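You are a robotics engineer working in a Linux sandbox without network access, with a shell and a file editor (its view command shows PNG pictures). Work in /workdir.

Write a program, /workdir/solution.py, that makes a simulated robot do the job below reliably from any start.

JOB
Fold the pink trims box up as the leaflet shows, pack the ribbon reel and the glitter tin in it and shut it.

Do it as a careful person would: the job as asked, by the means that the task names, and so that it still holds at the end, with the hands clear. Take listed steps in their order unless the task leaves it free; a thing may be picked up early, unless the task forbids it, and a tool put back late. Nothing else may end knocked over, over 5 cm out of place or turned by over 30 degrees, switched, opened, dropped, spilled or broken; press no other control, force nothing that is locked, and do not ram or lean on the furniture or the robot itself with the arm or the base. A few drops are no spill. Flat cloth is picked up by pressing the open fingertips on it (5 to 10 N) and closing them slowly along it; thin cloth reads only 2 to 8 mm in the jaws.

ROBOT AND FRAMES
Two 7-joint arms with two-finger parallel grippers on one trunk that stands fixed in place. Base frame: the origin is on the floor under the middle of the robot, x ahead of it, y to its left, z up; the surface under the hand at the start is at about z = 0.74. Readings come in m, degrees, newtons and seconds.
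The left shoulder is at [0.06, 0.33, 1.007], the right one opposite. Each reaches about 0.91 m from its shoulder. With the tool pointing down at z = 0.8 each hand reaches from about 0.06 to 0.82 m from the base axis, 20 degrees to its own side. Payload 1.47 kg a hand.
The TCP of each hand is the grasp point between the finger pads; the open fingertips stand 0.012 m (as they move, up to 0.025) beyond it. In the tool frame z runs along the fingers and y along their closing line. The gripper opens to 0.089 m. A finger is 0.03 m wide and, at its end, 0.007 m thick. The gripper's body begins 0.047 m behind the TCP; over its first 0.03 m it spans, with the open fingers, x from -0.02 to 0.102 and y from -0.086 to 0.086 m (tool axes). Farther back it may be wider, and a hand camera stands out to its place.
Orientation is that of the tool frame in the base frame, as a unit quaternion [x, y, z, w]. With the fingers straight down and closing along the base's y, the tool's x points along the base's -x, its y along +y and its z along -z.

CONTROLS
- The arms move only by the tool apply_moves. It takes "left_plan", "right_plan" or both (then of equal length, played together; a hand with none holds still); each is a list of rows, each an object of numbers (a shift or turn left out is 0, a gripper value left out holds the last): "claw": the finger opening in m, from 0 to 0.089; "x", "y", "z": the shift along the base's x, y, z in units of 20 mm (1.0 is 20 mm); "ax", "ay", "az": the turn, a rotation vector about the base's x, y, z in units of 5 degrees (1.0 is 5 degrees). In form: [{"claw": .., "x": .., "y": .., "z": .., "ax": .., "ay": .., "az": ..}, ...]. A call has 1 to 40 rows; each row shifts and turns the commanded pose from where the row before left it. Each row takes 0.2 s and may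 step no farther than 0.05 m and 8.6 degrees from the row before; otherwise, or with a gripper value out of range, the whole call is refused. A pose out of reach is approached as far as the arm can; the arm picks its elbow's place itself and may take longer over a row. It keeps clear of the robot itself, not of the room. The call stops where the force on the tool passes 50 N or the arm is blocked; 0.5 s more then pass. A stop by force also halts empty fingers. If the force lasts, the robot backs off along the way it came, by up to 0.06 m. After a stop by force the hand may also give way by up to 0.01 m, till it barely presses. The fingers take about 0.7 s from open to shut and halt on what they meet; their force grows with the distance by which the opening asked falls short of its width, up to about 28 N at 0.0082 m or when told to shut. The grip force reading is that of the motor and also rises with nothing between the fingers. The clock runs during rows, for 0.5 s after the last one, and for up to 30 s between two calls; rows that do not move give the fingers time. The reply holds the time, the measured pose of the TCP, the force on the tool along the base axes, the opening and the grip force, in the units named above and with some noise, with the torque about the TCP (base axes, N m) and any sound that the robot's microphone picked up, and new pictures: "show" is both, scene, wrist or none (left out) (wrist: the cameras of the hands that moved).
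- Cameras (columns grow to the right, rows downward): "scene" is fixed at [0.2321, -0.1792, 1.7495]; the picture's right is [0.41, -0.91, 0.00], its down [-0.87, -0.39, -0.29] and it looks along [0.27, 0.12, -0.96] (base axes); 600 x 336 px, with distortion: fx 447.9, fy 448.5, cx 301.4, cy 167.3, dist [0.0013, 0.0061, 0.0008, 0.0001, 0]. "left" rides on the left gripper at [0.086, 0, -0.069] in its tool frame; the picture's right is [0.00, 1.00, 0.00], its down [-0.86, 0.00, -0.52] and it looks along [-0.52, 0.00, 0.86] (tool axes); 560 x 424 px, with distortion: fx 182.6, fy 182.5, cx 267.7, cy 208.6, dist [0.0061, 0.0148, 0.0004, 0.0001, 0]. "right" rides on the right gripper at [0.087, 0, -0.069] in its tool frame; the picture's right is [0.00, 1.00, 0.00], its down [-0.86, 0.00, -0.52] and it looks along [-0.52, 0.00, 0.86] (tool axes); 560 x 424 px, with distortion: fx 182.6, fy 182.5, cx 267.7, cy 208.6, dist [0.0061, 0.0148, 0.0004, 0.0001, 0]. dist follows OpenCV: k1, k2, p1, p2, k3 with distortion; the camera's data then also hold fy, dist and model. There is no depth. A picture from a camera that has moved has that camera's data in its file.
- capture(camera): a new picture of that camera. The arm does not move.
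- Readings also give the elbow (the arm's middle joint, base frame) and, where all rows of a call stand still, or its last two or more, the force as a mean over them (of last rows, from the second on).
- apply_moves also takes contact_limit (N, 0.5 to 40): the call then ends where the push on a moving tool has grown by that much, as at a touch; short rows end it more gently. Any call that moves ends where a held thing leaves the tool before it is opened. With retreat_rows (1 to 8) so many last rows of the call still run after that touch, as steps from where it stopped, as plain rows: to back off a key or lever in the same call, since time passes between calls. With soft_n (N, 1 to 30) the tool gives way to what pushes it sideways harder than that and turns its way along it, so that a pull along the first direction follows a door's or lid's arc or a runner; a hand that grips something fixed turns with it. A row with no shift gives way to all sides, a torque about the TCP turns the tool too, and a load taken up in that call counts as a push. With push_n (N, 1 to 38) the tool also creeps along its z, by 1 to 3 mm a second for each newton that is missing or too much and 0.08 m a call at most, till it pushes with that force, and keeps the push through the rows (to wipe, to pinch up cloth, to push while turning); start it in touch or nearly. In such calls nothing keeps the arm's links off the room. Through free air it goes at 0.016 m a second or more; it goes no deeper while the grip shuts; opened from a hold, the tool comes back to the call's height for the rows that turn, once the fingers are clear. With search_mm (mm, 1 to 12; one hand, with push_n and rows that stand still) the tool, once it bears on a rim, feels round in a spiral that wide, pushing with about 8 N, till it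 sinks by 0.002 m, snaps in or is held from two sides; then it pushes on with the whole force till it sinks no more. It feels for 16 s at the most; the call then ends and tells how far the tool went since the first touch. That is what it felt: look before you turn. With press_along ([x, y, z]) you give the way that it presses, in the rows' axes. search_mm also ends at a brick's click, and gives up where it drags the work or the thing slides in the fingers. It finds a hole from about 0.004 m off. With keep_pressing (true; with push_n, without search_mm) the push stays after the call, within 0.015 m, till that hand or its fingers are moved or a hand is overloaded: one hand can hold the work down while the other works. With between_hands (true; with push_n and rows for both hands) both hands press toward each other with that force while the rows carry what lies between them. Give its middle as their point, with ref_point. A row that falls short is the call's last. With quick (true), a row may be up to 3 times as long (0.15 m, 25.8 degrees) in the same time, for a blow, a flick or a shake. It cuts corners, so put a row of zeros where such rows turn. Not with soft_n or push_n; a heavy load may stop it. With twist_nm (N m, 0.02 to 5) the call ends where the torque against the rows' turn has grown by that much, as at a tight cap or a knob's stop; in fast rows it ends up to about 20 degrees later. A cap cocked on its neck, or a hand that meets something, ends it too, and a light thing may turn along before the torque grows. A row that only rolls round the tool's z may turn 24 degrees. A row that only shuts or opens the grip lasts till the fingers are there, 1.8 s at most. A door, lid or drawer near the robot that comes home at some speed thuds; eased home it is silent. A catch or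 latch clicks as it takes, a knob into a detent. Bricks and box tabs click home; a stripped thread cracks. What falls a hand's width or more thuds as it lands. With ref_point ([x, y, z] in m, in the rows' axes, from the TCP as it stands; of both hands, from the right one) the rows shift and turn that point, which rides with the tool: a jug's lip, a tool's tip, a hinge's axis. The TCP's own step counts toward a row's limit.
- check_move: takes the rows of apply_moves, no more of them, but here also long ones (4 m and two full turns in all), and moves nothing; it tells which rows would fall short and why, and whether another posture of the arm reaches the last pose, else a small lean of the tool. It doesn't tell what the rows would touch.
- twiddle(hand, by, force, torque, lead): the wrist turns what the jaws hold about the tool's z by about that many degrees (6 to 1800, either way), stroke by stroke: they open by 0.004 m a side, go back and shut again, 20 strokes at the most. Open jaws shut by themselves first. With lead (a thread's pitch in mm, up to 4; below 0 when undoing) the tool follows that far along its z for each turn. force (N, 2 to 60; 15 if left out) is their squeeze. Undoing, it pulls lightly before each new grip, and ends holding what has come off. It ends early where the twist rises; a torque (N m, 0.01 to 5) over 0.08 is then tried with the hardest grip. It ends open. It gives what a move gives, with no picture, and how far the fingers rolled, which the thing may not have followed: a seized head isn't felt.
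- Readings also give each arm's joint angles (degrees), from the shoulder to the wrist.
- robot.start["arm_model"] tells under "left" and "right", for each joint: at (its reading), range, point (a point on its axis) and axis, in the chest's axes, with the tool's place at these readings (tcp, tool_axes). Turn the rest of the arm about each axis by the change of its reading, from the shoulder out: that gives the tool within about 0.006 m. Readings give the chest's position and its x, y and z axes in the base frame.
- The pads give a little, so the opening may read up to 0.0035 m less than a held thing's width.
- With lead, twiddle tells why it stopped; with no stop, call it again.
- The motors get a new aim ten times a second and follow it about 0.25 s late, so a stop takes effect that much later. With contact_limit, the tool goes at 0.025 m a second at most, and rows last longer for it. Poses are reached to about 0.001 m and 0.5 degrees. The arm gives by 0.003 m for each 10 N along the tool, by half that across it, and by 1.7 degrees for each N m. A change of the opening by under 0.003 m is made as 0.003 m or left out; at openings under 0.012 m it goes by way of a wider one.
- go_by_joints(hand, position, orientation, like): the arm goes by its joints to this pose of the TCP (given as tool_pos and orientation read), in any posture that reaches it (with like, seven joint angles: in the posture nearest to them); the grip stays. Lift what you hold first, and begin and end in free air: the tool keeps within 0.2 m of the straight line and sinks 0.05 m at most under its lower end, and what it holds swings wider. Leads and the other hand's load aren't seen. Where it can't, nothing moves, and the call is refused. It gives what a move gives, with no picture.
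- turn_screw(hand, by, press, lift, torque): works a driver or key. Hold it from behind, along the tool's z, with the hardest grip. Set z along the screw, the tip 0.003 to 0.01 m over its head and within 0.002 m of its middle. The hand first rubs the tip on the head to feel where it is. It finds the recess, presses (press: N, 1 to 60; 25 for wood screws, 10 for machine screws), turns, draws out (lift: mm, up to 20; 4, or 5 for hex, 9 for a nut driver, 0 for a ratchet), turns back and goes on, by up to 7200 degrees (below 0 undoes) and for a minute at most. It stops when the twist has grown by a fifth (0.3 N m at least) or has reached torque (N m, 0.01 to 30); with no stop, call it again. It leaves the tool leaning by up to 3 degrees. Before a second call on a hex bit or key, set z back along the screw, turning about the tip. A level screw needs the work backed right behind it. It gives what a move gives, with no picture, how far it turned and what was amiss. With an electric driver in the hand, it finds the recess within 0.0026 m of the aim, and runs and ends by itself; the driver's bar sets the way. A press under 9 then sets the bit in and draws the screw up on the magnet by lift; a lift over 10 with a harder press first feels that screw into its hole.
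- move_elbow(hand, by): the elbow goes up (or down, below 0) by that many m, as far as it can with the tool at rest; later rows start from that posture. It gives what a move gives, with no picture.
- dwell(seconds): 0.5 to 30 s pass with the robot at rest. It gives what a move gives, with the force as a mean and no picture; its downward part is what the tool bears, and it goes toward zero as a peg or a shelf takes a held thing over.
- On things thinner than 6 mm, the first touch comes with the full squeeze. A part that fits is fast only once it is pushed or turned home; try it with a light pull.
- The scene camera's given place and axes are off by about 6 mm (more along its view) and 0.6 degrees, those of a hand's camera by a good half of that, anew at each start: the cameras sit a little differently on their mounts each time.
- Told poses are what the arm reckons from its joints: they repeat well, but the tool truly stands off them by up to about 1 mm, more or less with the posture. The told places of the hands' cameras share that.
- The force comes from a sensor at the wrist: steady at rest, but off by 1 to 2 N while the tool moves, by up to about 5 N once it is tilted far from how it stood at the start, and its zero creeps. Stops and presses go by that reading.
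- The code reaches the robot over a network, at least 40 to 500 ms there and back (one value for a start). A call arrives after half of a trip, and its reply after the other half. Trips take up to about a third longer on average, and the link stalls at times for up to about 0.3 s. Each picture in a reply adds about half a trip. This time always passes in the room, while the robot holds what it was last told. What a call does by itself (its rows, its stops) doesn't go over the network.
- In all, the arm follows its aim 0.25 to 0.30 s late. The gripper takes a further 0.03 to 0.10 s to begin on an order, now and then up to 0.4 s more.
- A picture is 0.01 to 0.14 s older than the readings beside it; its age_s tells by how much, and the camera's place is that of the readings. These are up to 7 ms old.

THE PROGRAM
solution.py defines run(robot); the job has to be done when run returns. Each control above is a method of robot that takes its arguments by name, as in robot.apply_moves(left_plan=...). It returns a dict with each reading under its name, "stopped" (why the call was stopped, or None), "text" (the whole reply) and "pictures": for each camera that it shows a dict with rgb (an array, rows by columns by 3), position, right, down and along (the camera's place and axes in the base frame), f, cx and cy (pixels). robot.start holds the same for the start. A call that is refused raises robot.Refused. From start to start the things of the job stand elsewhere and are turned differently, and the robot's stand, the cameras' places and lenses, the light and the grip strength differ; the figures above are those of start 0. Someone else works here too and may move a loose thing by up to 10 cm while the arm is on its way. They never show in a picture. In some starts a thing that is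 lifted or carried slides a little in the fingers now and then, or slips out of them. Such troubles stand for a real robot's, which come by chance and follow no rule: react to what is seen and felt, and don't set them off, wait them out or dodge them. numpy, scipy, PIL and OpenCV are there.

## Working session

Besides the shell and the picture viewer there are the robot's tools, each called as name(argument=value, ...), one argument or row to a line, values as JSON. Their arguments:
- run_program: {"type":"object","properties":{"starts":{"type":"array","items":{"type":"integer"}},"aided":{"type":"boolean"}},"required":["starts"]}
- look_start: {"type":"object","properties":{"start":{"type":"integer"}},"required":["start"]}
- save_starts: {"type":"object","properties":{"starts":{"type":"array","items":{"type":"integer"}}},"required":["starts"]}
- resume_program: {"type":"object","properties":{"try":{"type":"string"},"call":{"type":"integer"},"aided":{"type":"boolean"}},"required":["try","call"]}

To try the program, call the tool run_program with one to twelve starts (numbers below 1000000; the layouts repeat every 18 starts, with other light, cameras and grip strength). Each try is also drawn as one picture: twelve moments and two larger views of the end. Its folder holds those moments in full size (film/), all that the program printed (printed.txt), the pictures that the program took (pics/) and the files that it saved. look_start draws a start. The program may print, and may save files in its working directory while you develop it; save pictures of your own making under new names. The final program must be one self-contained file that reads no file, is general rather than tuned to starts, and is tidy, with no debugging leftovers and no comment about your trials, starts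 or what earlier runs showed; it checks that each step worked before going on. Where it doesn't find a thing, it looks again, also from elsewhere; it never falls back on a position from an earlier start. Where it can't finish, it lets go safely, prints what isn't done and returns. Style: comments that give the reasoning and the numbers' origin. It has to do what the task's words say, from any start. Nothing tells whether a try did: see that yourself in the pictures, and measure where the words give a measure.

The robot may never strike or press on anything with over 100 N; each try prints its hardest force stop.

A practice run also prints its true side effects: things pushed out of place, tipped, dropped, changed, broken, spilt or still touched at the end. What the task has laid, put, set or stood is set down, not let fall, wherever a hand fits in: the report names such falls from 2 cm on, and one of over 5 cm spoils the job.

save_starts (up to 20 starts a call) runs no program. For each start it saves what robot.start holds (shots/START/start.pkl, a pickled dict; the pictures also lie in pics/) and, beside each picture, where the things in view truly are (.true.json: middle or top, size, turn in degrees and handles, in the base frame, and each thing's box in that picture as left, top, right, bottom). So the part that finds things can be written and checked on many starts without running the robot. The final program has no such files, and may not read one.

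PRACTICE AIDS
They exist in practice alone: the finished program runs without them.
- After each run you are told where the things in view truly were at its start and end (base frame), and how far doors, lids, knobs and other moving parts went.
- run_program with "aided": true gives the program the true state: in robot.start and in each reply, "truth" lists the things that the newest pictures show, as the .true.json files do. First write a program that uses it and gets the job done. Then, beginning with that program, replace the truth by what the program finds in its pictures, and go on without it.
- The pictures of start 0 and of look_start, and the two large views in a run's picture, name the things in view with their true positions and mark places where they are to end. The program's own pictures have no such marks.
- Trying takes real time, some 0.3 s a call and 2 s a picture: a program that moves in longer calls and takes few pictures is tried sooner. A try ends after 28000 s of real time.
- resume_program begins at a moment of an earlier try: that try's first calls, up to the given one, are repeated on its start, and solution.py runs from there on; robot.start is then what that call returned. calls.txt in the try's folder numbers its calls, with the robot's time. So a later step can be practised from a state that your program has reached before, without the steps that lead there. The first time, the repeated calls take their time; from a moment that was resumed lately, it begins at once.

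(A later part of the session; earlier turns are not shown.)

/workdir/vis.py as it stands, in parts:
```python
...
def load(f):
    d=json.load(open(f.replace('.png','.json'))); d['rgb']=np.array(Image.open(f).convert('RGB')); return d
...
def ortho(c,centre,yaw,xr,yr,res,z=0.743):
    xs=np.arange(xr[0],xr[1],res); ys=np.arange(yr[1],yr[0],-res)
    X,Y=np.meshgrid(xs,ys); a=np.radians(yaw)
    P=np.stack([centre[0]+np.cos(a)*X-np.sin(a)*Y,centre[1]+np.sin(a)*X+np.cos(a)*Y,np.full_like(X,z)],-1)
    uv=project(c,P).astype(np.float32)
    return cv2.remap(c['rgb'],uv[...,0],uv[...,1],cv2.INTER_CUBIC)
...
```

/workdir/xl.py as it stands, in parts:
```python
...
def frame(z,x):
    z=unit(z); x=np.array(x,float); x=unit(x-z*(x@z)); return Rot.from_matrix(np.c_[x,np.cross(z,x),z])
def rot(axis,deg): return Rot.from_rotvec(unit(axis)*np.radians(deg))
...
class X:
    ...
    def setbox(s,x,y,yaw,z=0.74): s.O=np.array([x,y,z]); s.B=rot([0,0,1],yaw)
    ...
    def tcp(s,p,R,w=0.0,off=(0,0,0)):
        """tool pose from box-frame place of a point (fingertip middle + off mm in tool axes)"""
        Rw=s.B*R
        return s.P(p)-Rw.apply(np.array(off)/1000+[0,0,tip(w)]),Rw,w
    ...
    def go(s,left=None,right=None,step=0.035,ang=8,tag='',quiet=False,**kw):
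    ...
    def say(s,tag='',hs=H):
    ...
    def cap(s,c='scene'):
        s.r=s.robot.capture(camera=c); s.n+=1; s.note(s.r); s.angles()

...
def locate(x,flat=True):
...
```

```bash
cd /workdir; cat > solution.py <<'EOF'
import sys,os; sys.path.insert(0,'/workdir')
from xl import *
def run(robot):
    x=X(robot); x.setbox(0.543,-0.196,169); x.w={'left':0,'right':0.089}
    R0=frame([0,0,-1],[0,1,0])   # tool y = +u, tool x=+v
    def T(u,z,lean,v=30): return x.tcp([u,v,z],rot([0,1,0],lean)*R0,0,(0,-5,0))
    x.go(right=T(165,30,30),show='wrist'); locate(x)
    x.go(right=T(165,8,30))
    x.go(right=T(135,8,30)+(3,),show='wrist')
    def at(a,r=42): a=np.radians(a); return T(91.5+r*np.cos(a)+1.5*np.sin(a),1.5+r*np.sin(a)-1.5*np.cos(a),30)
    last=10
    for a in (60,90,105,115):
        x.go(right=[at(b)+(2,) for b in np.linspace(last,a,6)],show='wrist')
        x.go(right=[at(b)+(2,) for b in np.linspace(a,a-45,4)],show='wrist'); last=a-45
    robot.dwell(seconds=20); x.cap('right')
    x.say()
    print(x.new.get('right front ear'),x.new.get('right side'))
    x.go(right=T(165,80,0),show='both')
EOF
```

```text
(no output)
```

resume_program(
  try="017_start0",
  call=22,
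  aided=true,
)

```text
start 0: the program crashed; ended at 92 s after 13 calls; force stops 0; side effects: trims box is still touched; trims box right side is still touched; picture: runs/018_start0/film.png
truly, at the start (base frame, m): pink trims box middle [0.537, -0.191, 0.741], turned 168.0 degrees; ribbon reel middle [0.443, 0.145, 0.755], turned -130.0 degrees; pink trims box inside top [0.536, -0.193, 0.743], turned 168.0 degrees; glitter tin middle [0.512, 0.087, 0.754], turned -130.0 degrees; pink trims box left lid wing middle [0.6, -0.404, 0.741], turned to 0.0 degrees (shut 90.0, open 0.0); pink trims box lid middle [0.496, -0.378, 0.741], turned to 0.0 degrees (shut 90.0, open 0.0); pink trims box back wall middle [0.516, -0.287, 0.741], turned to -0.0 degrees (shut 90.0, open 0.0); pink trims box left back ear middle [0.631, -0.312, 0.741], turned to 0.0 degrees (shut 90.0, open 0.0); pink trims box lid flap middle [0.477, -0.465, 0.741], turned to 0.0 degrees (shut 90.0, open 0.0); pink trims box right lid wing middle [0.391, -0.359, 0.741], turned to 0.0 degrees (shut 90.0, open 0.0); pink trims box left side middle [0.652, -0.217, 0.741], turned to -0.0 degrees (shut 90.0, open 0.0); ribbon board middle [0.477, 0.116, 0.743], turned -130.0 degrees; pink trims box right back ear middle [0.4, -0.262, 0.741], turned to 0.0 degrees (shut 90.0, open 0.0); pink trims box right side middle [0.421, -0.166, 0.741], turned to -0.0 degrees (shut 90.0, open 0.0); trims box leaflet middle [0.807, -0.179, 0.873], turned -92.0 degrees; pink trims box right front ear middle [0.442, -0.071, 0.741], turned to -0.0 degrees (shut 90.0, open 0.0)
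truly, at the end (base frame, m): pink trims box middle [0.549, -0.197, 0.741], turned 171.0 degrees; ribbon reel middle [0.443, 0.145, 0.755], turned -130.0 degrees; pink trims box inside top [0.549, -0.198, 0.743], turned 171.0 degrees; glitter tin middle [0.512, 0.087, 0.754], turned -130.0 degrees; pink trims box right side middle [0.447, -0.18, 0.765], turned to 63.7 degrees (shut 90.0, open 0.0); pink trims box front wall middle [0.565, -0.1, 0.742], turned to 0.0 degrees (shut 90.0, open 0.0); pink trims box right back ear middle [0.431, -0.276, 0.765], turned to 0.0 degrees (shut 90.0, open 0.0); pink trims box wall top middle [0.57, -0.07, 0.742], turned to 0.0 degrees (shut 90.0, open 0.0); pink trims box left front ear middle [0.682, -0.12, 0.742], turned to 0.1 degrees (shut 90.0, open 0.0); pink trims box left side middle [0.666, -0.216, 0.742], turned to 0.1 degrees (shut 90.0, open 0.0); pink trims box inner wall middle [0.575, -0.041, 0.742], turned to 0.0 degrees (shut 90.0, open 0.0); pink trims box right front ear middle [0.463, -0.083, 0.765], turned to 0.0 degrees (shut 90.0, open 0.0); pink trims box back wall middle [0.533, -0.294, 0.741], turned to 0.0 degrees (shut 90.0, open 0.0); pink trims box left back ear middle [0.649, -0.312, 0.742], turned to 0.0 degrees (shut 90.0, open 0.0); pink trims box right lid wing middle [0.412, -0.371, 0.742], turned to 0.0 degrees (shut 90.0, open 0.0); pink trims box lid middle [0.518, -0.385, 0.742], turned to -0.0 degrees (shut 90.0, open 0.0)
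truly, parts that move: pink trims box left lid wing turns from 90 (shut) to 0 (open) degrees: 0 at the start, 0 to 0 on the way, 0 at the end; pink trims box lid turns from 90 (shut) to 0 (open) degrees: 0 at the start, 0 to 0 on the way, -0 at the end; pink trims box back wall turns from 90 (shut) to 0 (open) degrees: -0 at the start, -0 to 0.1 on the way, 0 at the end; pink trims box left back ear turns from 90 (shut) to 0 (open) degrees: 0 at the start, 0 to 0 on the way, 0 at the end; pink trims box lid flap turns from 90 (shut) to 0 (open) degrees: 0 at the start, 0 to 0 on the way, 0 at the end; pink trims box right lid wing turns from 90 (shut) to 0 (open) degrees: 0 at the start, 0 to 0.1 on the way, 0 at the end; pink trims box left side turns from 90 (shut) to 0 (open) degrees: -0 at the start, -0 to 0.1 on the way, 0.1 at the end; pink trims box right back ear turns from 90 (shut) to 0 (open) degrees: 0 at the start, 0 to 0.1 on the way, 0 at the end
#1  | r tip[169.1  30.6  27.4] e[-0.2  0.6 -0.1] 0.1 F[-0.   0.2  0.2] w0.0   RS=18 
#2  | r tip[169.4  29.6   5.8] e[ 0.1 -0.5  0.3] 0.4 F[0.2 0.  0.7] w0.0
#3  | r tip[143.3  32.    5.5] e[3.9 1.8 0. ] 0.5 F[11.   1.8  3.4] w0.0   RS=17 
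#4  | r tip[119.9  30.8  34.6] e[ 1.8  0.8 -0. ] 0.2 F[7.5 1.4 3.9] w0.0   RS=52 
#5  | r tip[137.5  29.9   9.1] e[ 0.8 -0.2  0.7] 0.4 F[2.3 0.4 1.1] w0.0   RS=18 
#6  | r tip[98.  29.9 42.7] e[ 0.7 -0.2  1.7] 0.3 F[4.  1.2 4.2] w0.0   RS=80 
#7  | r tip[126.6  29.7  27.6] e[ 0.  -0.4 -0. ] 0.4 F[ 0.4 -0.1  0.2] w0.0   RS=43 
#8  | r tip[85.8 29.3 42.4] e[-0.5 -0.8  2.3] 0.4 F[ 2.7 -0.1  4.1] w0.0   RS=96 
#9  | r tip[118.   30.4  34.9] e[-0.1  0.3  0.3] 0.4 F[ 0.7 -0.3  0.3] w0.0   RS=56 
#10  | r tip[79.2 29.5 40.3] e[-0.1 -0.6  2.5] 0.4 F[ 2.5 -1.   4.1] w0.0   RS=105 
#11  | r tip[111.2  30.8  38.5] e[-0.3  0.6  0.6] 0.4 F[0.2 0.4 0.4] w0.0   RS=64 
   RS=64 
Traceback (most recent call last):
  File "solution.py", line 16, in run
    x.say()
    ~~~~~^^
  File "/workdir/xl.py", line 72, in say
    p,R=s.meas(h); t=s.p(p+R.apply([0,0,tip(s.r[h+'_width'])]))
        ~~~~~~^^^
  File "/workdir/xl.py", line 18, in meas
    def meas(s,h): return np.array(s.r[h+'_tool_pos']),Rot.from_quat(s.r[h+'_orientation'])
                                   ~~~^^^^^^^^^^^^^^^
KeyError: 'left_tool_pos'
```

```bash
cd /workdir; sed -i "s/s.r=s.robot.capture(camera=c); s.n+=1; s.note(s.r); s.angles()/s.last=s.robot.capture(camera=c); s.n+=1; s.note(s.last); s.angles()/" xl.py; cat > solution.py <<'EOF'
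import sys,os; sys.path.insert(0,'/workdir')
from xl import *
def run(robot):
    x=X(robot); x.setbox(0.549,-0.197,170.6); x.w={'left':0,'right':0.0}
    R0=frame([0,0,-1],[0,1,0])   # tool y = +u, tool x=+v
    def T(u,z,lean,v=30): return x.tcp([u,v,z],rot([0,1,0],lean)*R0,0,(0,-5,0))
    def at(a,r=42): a=np.radians(a); return T(91.5+r*np.cos(a)+1.5*np.sin(a),1.5+r*np.sin(a)-1.5*np.cos(a),30)
    x.go(right=T(145,40,30),show='wrist'); locate(x)
    last=60
    for a in (120,135,150,165):
        x.go(right=[at(b)+(1,) for b in np.linspace(last,a,8)],show='wrist')
        x.go(right=[at(b)+(1,) for b in np.linspace(a,60,8)]+[T(145,40,30)],show='wrist')
    robot.dwell(seconds=25); x.cap('right')
    x.say()
    x.go(right=T(165,80,0),show='both')
EOF
```

```text
(no output)
```

resume_program(
  try="018_start0",
  call=33,
  aided=true,
)

```text
start 0: the program ran to its end; ended at 121 s after 12 calls; force stops 0; side effects: trims box is still touched; picture: runs/019_start0/film.png
truly, at the start (base frame, m): pink trims box middle [0.537, -0.191, 0.741], turned 168.0 degrees; ribbon reel middle [0.443, 0.145, 0.755], turned -130.0 degrees; pink trims box inside top [0.536, -0.193, 0.743], turned 168.0 degrees; glitter tin middle [0.512, 0.087, 0.754], turned -130.0 degrees; pink trims box left lid wing middle [0.6, -0.404, 0.741], turned to 0.0 degrees (shut 90.0, open 0.0); pink trims box lid middle [0.496, -0.378, 0.741], turned to 0.0 degrees (shut 90.0, open 0.0); pink trims box back wall middle [0.516, -0.287, 0.741], turned to -0.0 degrees (shut 90.0, open 0.0); pink trims box left back ear middle [0.631, -0.312, 0.741], turned to 0.0 degrees (shut 90.0, open 0.0); pink trims box lid flap middle [0.477, -0.465, 0.741], turned to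 0.0 degrees (shut 90.0, open 0.0); pink trims box right lid wing middle [0.391, -0.359, 0.741], turned to 0.0 degrees (shut 90.0, open 0.0); pink trims box left side middle [0.652, -0.217, 0.741], turned to -0.0 degrees (shut 90.0, open 0.0); ribbon board middle [0.477, 0.116, 0.743], turned -130.0 degrees; pink trims box right back ear middle [0.4, -0.262, 0.741], turned to 0.0 degrees (shut 90.0, open 0.0); pink trims box right side middle [0.421, -0.166, 0.741], turned to -0.0 degrees (shut 90.0, open 0.0); trims box leaflet middle [0.807, -0.179, 0.873], turned -92.0 degrees; pink trims box right front ear middle [0.442, -0.071, 0.741], turned to -0.0 degrees (shut 90.0, open 0.0)
truly, at the end (base frame, m): pink trims box middle [0.549, -0.197, 0.741], turned 171.0 degrees; ribbon reel middle [0.443, 0.145, 0.755], turned -130.0 degrees; pink trims box inside top [0.549, -0.198, 0.743], turned 171.0 degrees; glitter tin middle [0.512, 0.087, 0.754], turned -130.0 degrees; pink trims box front wall middle [0.565, -0.1, 0.742], turned to 0.0 degrees (shut 90.0, open 0.0); pink trims box wall top middle [0.57, -0.07, 0.742], turned to 0.0 degrees (shut 90.0, open 0.0); pink trims box left front ear middle [0.681, -0.12, 0.742], turned to 0.1 degrees (shut 90.0, open 0.0); pink trims box left side middle [0.666, -0.216, 0.742], turned to 0.1 degrees (shut 90.0, open 0.0); pink trims box right side middle [0.456, -0.181, 0.768], turned to 83.0 degrees (shut 90.0, open 0.0); pink trims box inner wall middle [0.575, -0.041, 0.742], turned to 0.0 degrees (shut 90.0, open 0.0); pink trims box right back ear middle [0.425, -0.27, 0.766], turned to -33.0 degrees (shut 90.0, open 0.0); pink trims box right front ear middle [0.455, -0.087, 0.766], turned to -33.0 degrees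 (shut 90.0, open 0.0); pink trims box back wall middle [0.533, -0.294, 0.742], turned to 0.0 degrees (shut 90.0, open 0.0); pink trims box left back ear middle [0.65, -0.312, 0.742], turned to 0.1 degrees (shut 90.0, open 0.0); pink trims box right lid wing middle [0.412, -0.371, 0.742], turned to 0.0 degrees (shut 90.0, open 0.0); trims box leaflet middle [0.807, -0.179, 0.873], turned -92.0 degrees
truly, parts that move: pink trims box left lid wing turns from 90 (shut) to 0 (open) degrees: 0 at the start, 0 to 0 on the way, 0 at the end; pink trims box lid turns from 90 (shut) to 0 (open) degrees: 0 at the start, -0.1 to 0 on the way, -0.1 at the end; pink trims box back wall turns from 90 (shut) to 0 (open) degrees: -0 at the start, -0 to 0.2 on the way, 0 at the end; pink trims box left back ear turns from 90 (shut) to 0 (open) degrees: 0 at the start, 0 to 0.1 on the way, 0.1 at the end; pink trims box lid flap turns from 90 (shut) to 0 (open) degrees: 0 at the start, 0 to 0 on the way, 0 at the end; pink trims box right lid wing turns from 90 (shut) to 0 (open) degrees: 0 at the start, 0 to 0.1 on the way, 0 at the end; pink trims box left side turns from 90 (shut) to 0 (open) degrees: -0 at the start, -0 to 0.1 on the way, 0.1 at the end; pink trims box right back ear turns from 90 (shut) to 0 (open) degrees: 0 at the start, -35.4 to 0.1 on the way, -33 at the end
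#1  | r tip[149.8  29.2  37.4] e[ 0.4 -0.7 -0.1] 0.4 F[ 0.2 -0.1  0.2] w0.0   RS=55 
#2  | r tip[77.  28.6 36.6] e[ 0.8 -1.2  0.5] 0.7 F[ 2.2 -1.4  2.1] w0.0   RS=117 
#3  | r tip[149.7  29.9  37.9] e[0.4 0.1 0.4] 0.5 F[ 0.1 -0.2 -0.1] w0.0   RS=61 
#4  | r tip[68.1 29.1 30.4] e[ 0.9 -0.7  0.6] 0.6 F[ 2.3 -0.6  1.8] w0.0   RS=132 
#5  | r tip[149.3  29.6  37.8] e[-0.1 -0.2  0.3] 0.5 F[ 0.2 -0.1 -0.1] w0.0   RS=68 
#6  | r tip[62.7 28.6 25. ] e[ 2.5 -1.2  3.7] 0.4 F[ 9.1  1.5 13.3] w0.0   RBE=-14 RFE=-14 RS=142 
#7  | r tip[150.3  28.9  37.5] e[ 1. -1.  0.] 0.5 F[ 0.2 -0.1  0.6] w0.0   RBE=-6 RFE=-6 RS=76 
#8  | r tip[59.8 28.6 20.4] e[ 4.2 -1.2  9.1] 0.5 F[18.6  3.5 32.9] w0.0   RBE=-35 RFE=-36 RS=150 
#9  | r tip[150.2  29.4  37.5] e[ 0.9 -0.5  0. ] 0.5 F[0.1 0.  0.4] w0.0   RBE=-33 RFE=-33 RS=83 
   RBE=-33 RFE=-33 RS=83 
#10  | l tip[-28.7 -40.5   3.7] e[0.1 0.1 0. ] 0.2 F[-2.7 -2.1 20.8] w0.0 | r tip[150.2  29.4  37.5] e[ 0.9 -0.5  0. ] 0.5 F[0.1 0.  0.4] w0.0
#11  | r tip[170.7  29.1  80.6] e[ 0.6 -0.7  0.6] 0.6 F[-0.1  0.1  0.2] w0.0   RBE=-33 RFE=-33 RS=83
```

```bash
cd /workdir
python3 -c "
from vis import *
xr=(-0.45,0.75);yr=(0.1,1.0);res=0.0027
out=[]
for s in range(18):
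    cs={c:load(f'shots/{s}/pics/000_{c}.png') for c in ('scene','left','right')}
    im=ortho(cs['scene'],(0,0),-90,xr,yr,res,0.74)
    def px(x,y): return (int((-y-xr[0])/res),int((yr[1]-x)/res))
    for sy in (0.33,-0.33): cv2.circle(im,px(0.06,sy),int(0.70/res),(0,255,0) if sy>0 else (255,255,0),1)
    for x in np.arange(0.2,1,0.1): cv2.line(im,px(x,0.45),px(x,0.42),(0,0,255)); cv2.line(im,px(x,-0.1),px(x,-0.12),(0,0,255))
    cv2.line(im,px(0.1,0),px(1,0),(0,0,255))
    cv2.putText(im,str(s),(5,20),0,0.7,(255,0,0),2)
    out.append(im)
out+= [out[0]*0]*2
Image.fromarray(np.vstack([np.hstack(out[i:i+4]) for i in range(0,20,4)])).save('tmp/m.png')
"
```

```text
(no output)
```

View /workdir/tmp/m.png

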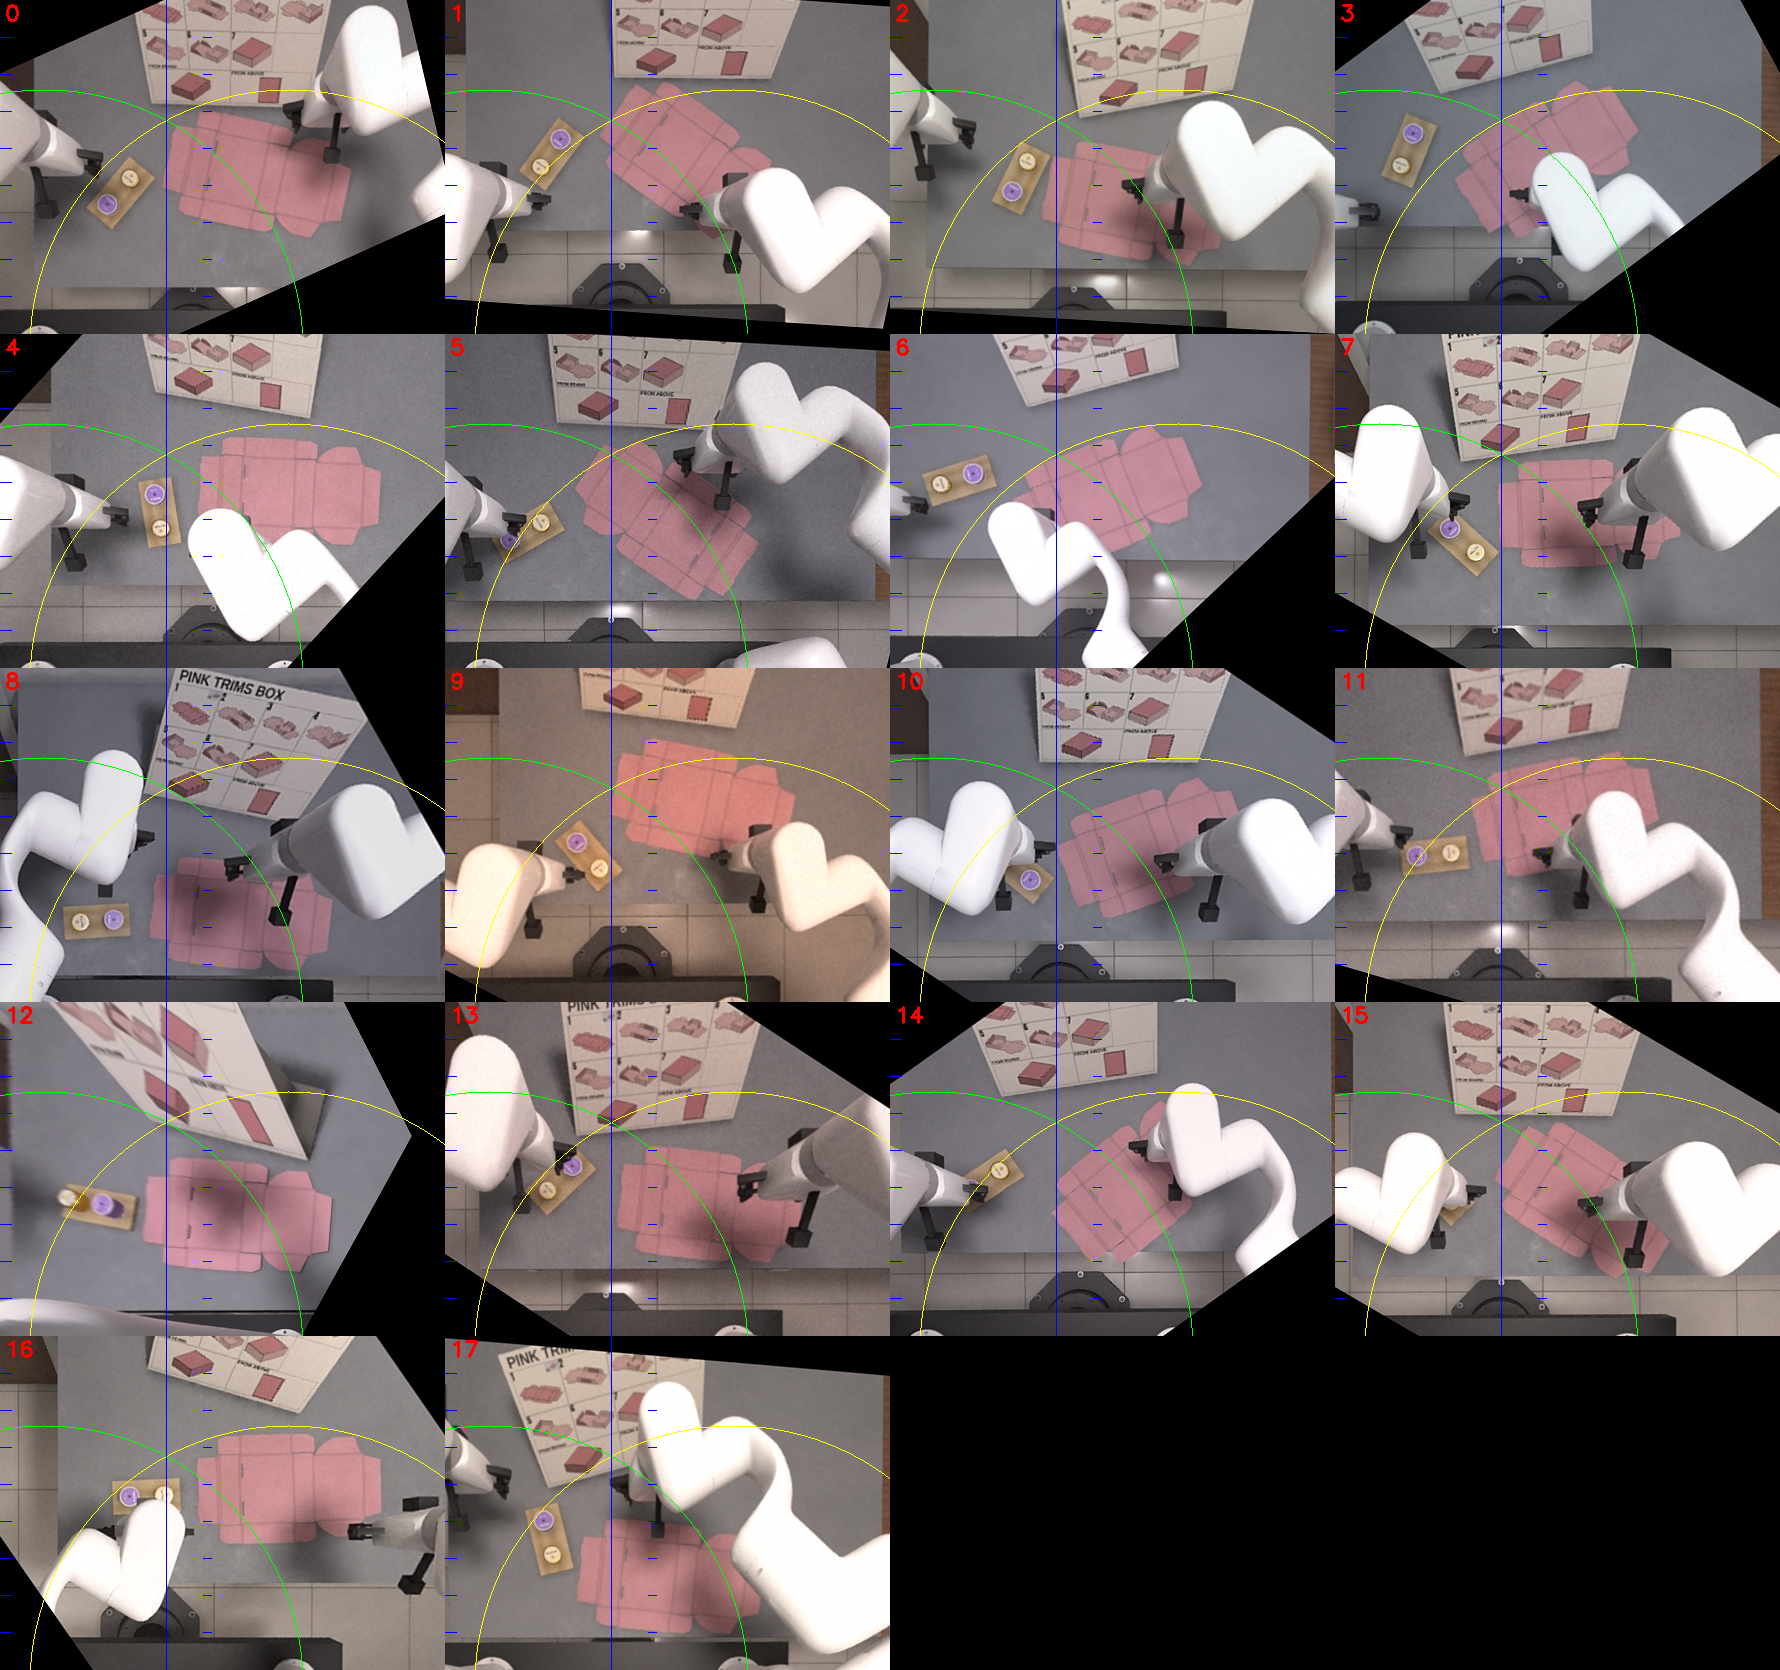

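```bash
cd /workdir && ls && cat xl.py
```

```text
__pycache__
mont.py
pics
runs
shots
solution.py
start0
tmp
vis.py
xl.py
"""experiment library"""
import numpy as np, time
from scipy.spatial.transform import Rotation as Rot, Slerp
np.set_printoptions(precision=1,suppress=True,linewidth=200)
def unit(v): v=np.array(v,float); return v/np.linalg.norm(v)
def tip(w): return 0.0591+0.055*np.sqrt(1-((w-0.018)/0.11)**2)+0.061-0.15
def frame(z,x):
    z=unit(z); x=np.array(x,float); x=unit(x-z*(x@z)); return Rot.from_matrix(np.c_[x,np.cross(z,x),z])
def rot(axis,deg): return Rot.from_rotvec(unit(axis)*np.radians(deg))
H=('left','right')
class X:
    def __init__(s,robot):
        s.robot=robot; s.r=robot.start; s.truth={}; s.n=0; s.shown=False; s.full=False
        s.cmd={}; s.w={h:s.r[h+'_width'] for h in H}
        for h in H: s.sync(h)
        s.note(s.r); s.O=np.zeros(3); s.B=Rot.identity()
    def sync(s,h): s.cmd[h]=s.meas(h)
    def meas(s,h): return np.array(s.r[h+'_tool_pos']),Rot.from_quat(s.r[h+'_orientation'])
    def note(s,r):
        t=r.get('truth')
        s.new={}
        if t:
            if isinstance(t,dict):
                L=t.get('things') or sum([v['things'] if isinstance(v,dict) else v for v in t.values()],[])
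            else: L=t
            for q in L: s.truth[q['name'].replace('pink trims box','').strip()]=q; s.new[q['name'].replace('pink trims box','').strip()]=q
    def setbox(s,x,y,yaw,z=0.74): s.O=np.array([x,y,z]); s.B=rot([0,0,1],yaw)
    def boxtruth(s):
        b=s.truth['']; s.setbox(*b['centre'][:2],b['yaw'])
    def P(s,p): return s.O+s.B.apply(np.array(p,float)/1000)
    def p(s,P): return s.B.inv().apply(P-s.O)*1000
    def tcp(s,p,R,w=0.0,off=(0,0,0)):
        """tool pose from box-frame place of a point (fingertip middle + off mm in tool axes)"""
        Rw=s.B*R
        return s.P(p)-Rw.apply(np.array(off)/1000+[0,0,tip(w)]),Rw,w
    def rows(s,h,wps,step=0.035,ang=8):
        p,R=s.cmd[h]; w=s.w[h]; out=[]
        for wp in wps:
            p1,R1,w1=wp[:3]; n=wp[3] if len(wp)>3 else 0
            d=p1-p; rv=(R1*R.inv()).as_rotvec(degrees=True)
            n=int(max(1,n,np.ceil(np.linalg.norm(d)/step),np.ceil(np.linalg.norm(rv)/ang)))
            for i in range(n):
                r=dict(zip(('x','y','z','ax','ay','az'),map(float,np.r_[d/n/0.02,rv/n/5])))
                if abs(w1-w)>1e-4: r['claw']=float(np.clip(w1,0,0.089))
                out.append(r)
            p,R,w=p1,R1,w1
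        return out,(p,R,w)
    def go(s,left=None,right=None,step=0.035,ang=8,tag='',quiet=False,**kw):
        plans={};ends={}
        for h,w in (('left',left),('right',right)):
            if w is not None:
                if isinstance(w,tuple): w=[w]
                plans[h],ends[h]=s.rows(h,w,step,ang)
        n=max(map(len,plans.values()))
        for h in plans: plans[h]+= [{'x':0.0}]*(n-len(plans[h]))
        show=kw.pop('show',None); s.shown=bool(show)
        for i in range(0,n,40):
            k=dict(kw)
            if show and i+40>=n: k['show']=show
            s.r=s.robot.apply_moves(**{h+'_plan':plans[h][i:i+40] for h in plans},**k); s.n+=1
            if s.r['stopped']: break
        s.note(s.r)
        for h in plans:
            s.cmd[h]=ends[h][:2]; s.w[h]=ends[h][2]
        if not quiet: s.say(tag,plans)
        if s.r['stopped'] or 'push_n' in kw or 'soft_n' in kw:
            for h in plans: s.sync(h)
        return s.r
    def say(s,tag='',hs=H):
        o='#%d %s'%(s.n,tag)
        for h in hs:
            p,R=s.meas(h); t=s.p(p+R.apply([0,0,tip(s.r[h+'_width'])]))
            e=s.B.inv().apply(p-s.cmd[h][0])*1000; ea=np.degrees((R*s.cmd[h][1].inv()).magnitude())
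            o+=' | %s tip%s e%s %.1f F%s w%.1f'%(h[0],t,e,ea,s.B.inv().apply(s.r[h+'_wrist_force']),s.r[h+'_width']*1000)
        
        ex=[l for l in s.r['text'].split('\n') if not l.startswith(('time','left_','right_','chest','left joints allow','right joints allow'))]
        if ex: o+=' :: '+' '.join(ex).replace('the force on the tool changed by as much as was asked; the commanded pose now lies on the row\'s line, as far along as the tool got','TOUCH')[:220]
        print(o,end='' if s.new and s.shown else '\n')
        if s.new and s.shown: s.angles(); s.shown=False
    def angles(s):
        ab=lambda n:''.join(w[0] for w in n.split()).upper() if ' ' in n else n
        b=s.new.get('')
        print('  ',' '.join('%s=%.0f'%(ab(n),q['now']) for n,q in sorted(s.new.items()) if abs(q.get('now',0))>0.5), (b['centre'],b['yaw'],b['tilt']) if b and s.full else '')
    def cap(s,c='scene'):
        s.last=s.robot.capture(camera=c); s.n+=1; s.note(s.last); s.angles()

class Kin:
    def __init__(s,m,chest):
        s.q0=np.radians(m['at']); s.lim=np.radians(m['range']); s.pt=np.array(m['point'])+chest
        s.ax=np.array([unit(a) for a in m['axis']]); s.tcp=np.array(m['tcp'])+chest
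        s.R=Rot.from_matrix(np.array(m['tool_axes']).T).as_matrix()
        s.K=np.array([[[0,-a[2],a[1]],[a[2],0,-a[0]],[-a[1],a[0],0]] for a in s.ax]); s.K2=s.K@s.K
    def fk(s,q):
        R=np.eye(3); t=np.zeros(3); P=np.zeros((7,3)); A=np.zeros((7,3)); d=q-s.q0
        Rs=np.eye(3)+np.sin(d)[:,None,None]*s.K+(1-np.cos(d))[:,None,None]*s.K2
        for i in range(7):
            P[i]=R@s.pt[i]+t; A[i]=R@s.ax[i]
            R=R@Rs[i]; t=P[i]-R@s.pt[i]
        return R@s.tcp+t,R@s.R,P,A
    def ik(s,p,R,q,it=60,bias=0.3):
        q=q.copy(); Rm=R.as_matrix()
        for k in range(it):
            pp,RR,P,A=s.fk(q)
            e=np.r_[p-pp,0.3*Rot.from_matrix(Rm@RR.T).as_rotvec()]
            J=np.r_[np.cross(A,pp-P).T,0.3*A.T]
            Ji=J.T@np.linalg.inv(J@J.T+1e-4*np.eye(6))
            g=np.zeros(7); g[2]=-q[2]
            m=0.35; g+=3*(np.clip(s.lim[:,0]+m-q,0,None)-np.clip(q-s.lim[:,1]+m,0,None))
            dq=Ji@e+(bias if k<it-6 else 0)*(g-Ji@(J@g))
            q=np.clip(q+dq*min(1,0.4/np.abs(dq).max()),s.lim[:,0],s.lim[:,1])
        return q,np.linalg.norm(e)
    def solve(s,p,R,hand):
        best=None
        sh=s.pt[0]; az=np.arctan2(p[1]-sh[1],p[0]-sh[0])*s.ax[0][2]
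        for j7 in (-2.2,0,2.2):
            q,e=s.ik(p,R,np.array([az,0,0,1.4,0,1.3,j7]))
            c=e*1000+abs(q[2])+abs(q[4])*0.3+max(0,abs(q[6])-2.4)
            if best is None or c<best[0]: best=(c,q,e)
        return best[1:]
def jgo(x,h,wp,tag=''):
    import pickle
    if not hasattr(x,'kin'):
        st=x.robot.start if 'arm_model' in x.robot.start else pickle.load(open('/workdir/shots/0/start.pkl','rb'))
        x.kin={k:Kin(st['arm_model'][k],np.array(st['chest position'])) for k in H}
    q,e=x.kin[h].solve(wp[0],wp[1],h)
    x.r=x.robot.go_by_joints(hand=h,position=[float(v) for v in wp[0]],orientation=[float(v) for v in wp[1].as_quat()],like=[float(v) for v in np.degrees(q)]); x.n+=1
    x.cmd[h]=wp[:2]; x.new={}; x.say(tag+' jgo %s e%.1f got %s'%(np.degrees(q).round(),e*1000,np.round(x.r[h+'_joint angles'])),[h])
    if abs(wp[2]-x.w[h])>1e-4: x.go(**{h:wp},quiet=True)

def hold(x,h,n=12):
    x.go(**{h:x.cmd[h]+(x.w[h],3)},push_n=n,keep_pressing=True,press_along=[0,0,-1],tag='hold')
def touch(x,h,d,n=2,**k):
    p,R=x.cmd[h]; x.go(**{h:(p+x.B.apply(np.array(d)/1000),R,x.w[h])},contact_limit=n,step=0.001,tag='touch',**k)
    p,R=x.meas(h); return x.p(p+R.apply([0,0,tip(x.w[h])]))

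PIV={'':(0,0),'left side':(-91.5,0),'right side':(91.5,0),'back wall':(0,71.5),'front wall':(0,-71.5),'inside':(0,2)}
FLAT={'lid':(0,124.8),'lid flap':(0,257.8),'wall top':(0,-124.3),'inner wall':(0,-131.5)}
def locate(x,flat=True):
    A=[];Bp=[]
    D=dict(PIV); 
    if flat: D.update(FLAT)
    for n,p in D.items():
        if n in x.new:
            q=x.new[n]; c=q.get('pivot') or q.get('centre') or q.get('top')
            if n in FLAT and c[2]>0.744: continue
            A.append(p); Bp.append(c[:2])
    A=np.array(A)/1000; Bp=np.array(Bp)
    a=(A-A.mean(0))@[1,1j]; b=(Bp-Bp.mean(0))@[1,1j]; th=np.angle((b*a.conj()).sum())
    o=Bp.mean(0)@[1,1j]-np.exp(1j*th)*(A.mean(0)@[1,1j])
    x.setbox(o.real,o.imag,np.degrees(th))
```

```bash
cd /workdir && cat solution.py && cat vis.py && cat mont.py && ls runs
```

```text
import sys,os; sys.path.insert(0,'/workdir')
from xl import *
def run(robot):
    x=X(robot); x.setbox(0.549,-0.197,170.6); x.w={'left':0,'right':0.0}
    R0=frame([0,0,-1],[0,1,0])   # tool y = +u, tool x=+v
    def T(u,z,lean,v=30): return x.tcp([u,v,z],rot([0,1,0],lean)*R0,0,(0,-5,0))
    def at(a,r=42): a=np.radians(a); return T(91.5+r*np.cos(a)+1.5*np.sin(a),1.5+r*np.sin(a)-1.5*np.cos(a),30)
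    x.go(right=T(145,40,30),show='wrist'); locate(x)
    last=60
    for a in (120,135,150,165):
        x.go(right=[at(b)+(1,) for b in np.linspace(last,a,8)],show='wrist')
        x.go(right=[at(b)+(1,) for b in np.linspace(a,60,8)]+[T(145,40,30)],show='wrist')
    robot.dwell(seconds=25); x.cap('right')
    x.say()
    x.go(right=T(165,80,0),show='both')
import numpy as np, json, cv2
from PIL import Image
def load(f):
    d=json.load(open(f.replace('.png','.json'))); d['rgb']=np.array(Image.open(f).convert('RGB')); return d
def project(c,P):
    P=np.asarray(P,float)-np.array(c['position'])
    z=P@np.array(c['along']); x=P@np.array(c['right'])/z; y=P@np.array(c['down'])/z
    k1,k2,p1,p2,k3=c['dist']; r2=x*x+y*y; g=1+k1*r2+k2*r2**2+k3*r2**3
    xd=x*g+2*p1*x*y+p2*(r2+2*x*x); yd=y*g+p1*(r2+2*y*y)+2*p2*x*y
    uv=np.stack([c['f']*xd+c['cx'],c['fy']*yd+c['cy']],-1)
    uv[z<=0.005]=-1e4
    return uv
def ortho(c,centre,yaw,xr,yr,res,z=0.743):
    xs=np.arange(xr[0],xr[1],res); ys=np.arange(yr[1],yr[0],-res)
    X,Y=np.meshgrid(xs,ys); a=np.radians(yaw)
    P=np.stack([centre[0]+np.cos(a)*X-np.sin(a)*Y,centre[1]+np.sin(a)*X+np.cos(a)*Y,np.full_like(X,z)],-1)
    uv=project(c,P).astype(np.float32)
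    return cv2.remap(c['rgb'],uv[...,0],uv[...,1],cv2.INTER_CUBIC)
def grid(im,xr,yr,res,step=0.02):
    im=im.copy()
    for x in np.arange(np.ceil(xr[0]/step)*step,xr[1],step):
        u=int(round((x-xr[0])/res)); im[::4,min(u,im.shape[1]-1)]=(0,0,255); cv2.putText(im,'%d'%round(x*1000),(u,12),0,0.4,(255,255,0))
    for y in np.arange(np.ceil(yr[0]/step)*step,yr[1],step):
        v=int(round((yr[1]-y)/res)); im[min(v,im.shape[0]-1),::4]=(0,0,255); cv2.putText(im,'%d'%round(y*1000),(0,v),0,0.4,(255,255,0))
    return im
import sys
from PIL import Image, ImageDraw
def mont(files,out,cols=3,scale=1,flip=False):
    ims=[Image.open(f).convert('RGB') for f in files]
    if flip: ims=[i.rotate(180) for i in ims]
    ims=[i.resize((int(i.width*scale),int(i.height*scale)),Image.LANCZOS) for i in ims]
    w=max(i.width for i in ims);h=max(i.height for i in ims)
    W=Image.new('RGB',(w*min(cols,len(ims)),h*((len(ims)+cols-1)//cols)))
    for k,i in enumerate(ims):
        d=ImageDraw.Draw(i); d.text((3,3),files[k].split('/')[-1],fill=(255,255,0))
        W.paste(i,((k%cols)*w,(k//cols)*h))
    W.save(out)
if __name__=='__main__':
    out,cols,scale,flip=sys.argv[1],int(sys.argv[2]),float(sys.argv[3]),int(sys.argv[4])
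    mont(sys.argv[5:],out,cols,scale,flip)
002_start0
003_start0
004_start0
005_start0
006_start0
007_start0
008_start0
009_start0
010_start0
011_start0
012_start0
013_start0
014_start0
015_start0
016_start0
017_start0
018_start0
019_start0
```

```bash
cd /workdir && ls start0/pics runs/017_start0 runs/019_start0 && cat runs/017_start0/calls.txt | head -50; ls runs/017_start0/film; cat runs/017_start0/printed.txt | cut -c1-220
```

```text
runs/017_start0:
calls.txt
film
film.png
pics
printed.txt
solution.py

runs/019_start0:
calls.txt
film
film.png
pics
printed.txt
solution.py

start0/pics:
000_left.json
000_left.png
000_right.json
000_right.png
000_scene.json
000_scene.png
1 6.4 s go_by_joints
2 8.0 s apply_moves
3 10.3 s go_by_joints
4 11.9 s apply_moves
5 13.7 s apply_moves
6 15.1 s apply_moves
7 18.1 s apply_moves
8 19.3 s apply_moves
9 20.7 s apply_moves
10 21.8 s apply_moves
11 23.9 s apply_moves
12 24.9 s apply_moves
13 26.1 s apply_moves
14 27.5 s apply_moves
15 28.9 s apply_moves
16 30.5 s apply_moves
17 33.1 s apply_moves
18 34.7 s apply_moves
19 36.3 s apply_moves
20 37.9 s apply_moves
21 39.4 s apply_moves
22 42.1 s apply_moves
00_15s.png
01_15s.png
02_21s.png
03_21s.png
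04_26s.png
05_26s.png
06_33s.png
07_33s.png
08_39s.png
09_39s.png
10_42s.png
11_42s.png
#1  | r tip[111.8  36.8  14.1] e[-0.1 -0.1 -0.3] 0.2 F[-0.1 -0.4  0.2] w88.4    
#2  | r tip[106.   37.3   5.6] e[-1.   0.4  0.2] 0.2 F[-0.1  0.1  0.3] w88.4
#3  | r tip[98.7 37.9  5.1] e[ 2.6  1.  -0.5] 0.6 F[5.8 1.1 2.7] w88.9
#4  | r tip[97.5 38.   7.8] e[ 1.7  0.8 -1.7] 0.4 F[ 3.8  1.2 -0.5] w88.9   RS=5 
#5  | r tip[98.4 44.6  8. ] e[ 1.8  1.  -0.7] 0.5 F[ 4.1 -1.  -0.1] w88.9   RS=4 
#6  | r tip[101.7  43.   23.5] e[ 0.5 -0.1 -0.6] 0.5 F[4.4 0.3 0.5] w88.9   RS=5 
#7  | r tip[104.3  39.3  34.9] e[ 0.5 -0.5  0.4] 0.5 F[ 2.6 -0.  -1.4] w88.9   RS=8 
#8  | r tip[99.9 40.4 37.8] e[ 2.   0.4 -0.7] 0.2 F[ 6.1  1.7 -1.3] w88.9   RS=14 
#9  | r tip[92.5 40.8 45.7] e[ 1.5  0.8 -0.8] 0.1 F[ 5.4  0.6 -1.2] w88.9   RS=26 
#10  | r tip[81.3 39.6 52.5] e[ 0.4 -0.4 -0. ] 0.2 F[ 4.1  0.1 -0.6] w88.9   RS=41 
#11  | r tip[125.1  39.8  38.1] e[-0.7 -0.2 -0.2] 0.1 F[0.1 0.2 0.4] w88.4   RS=18 
```

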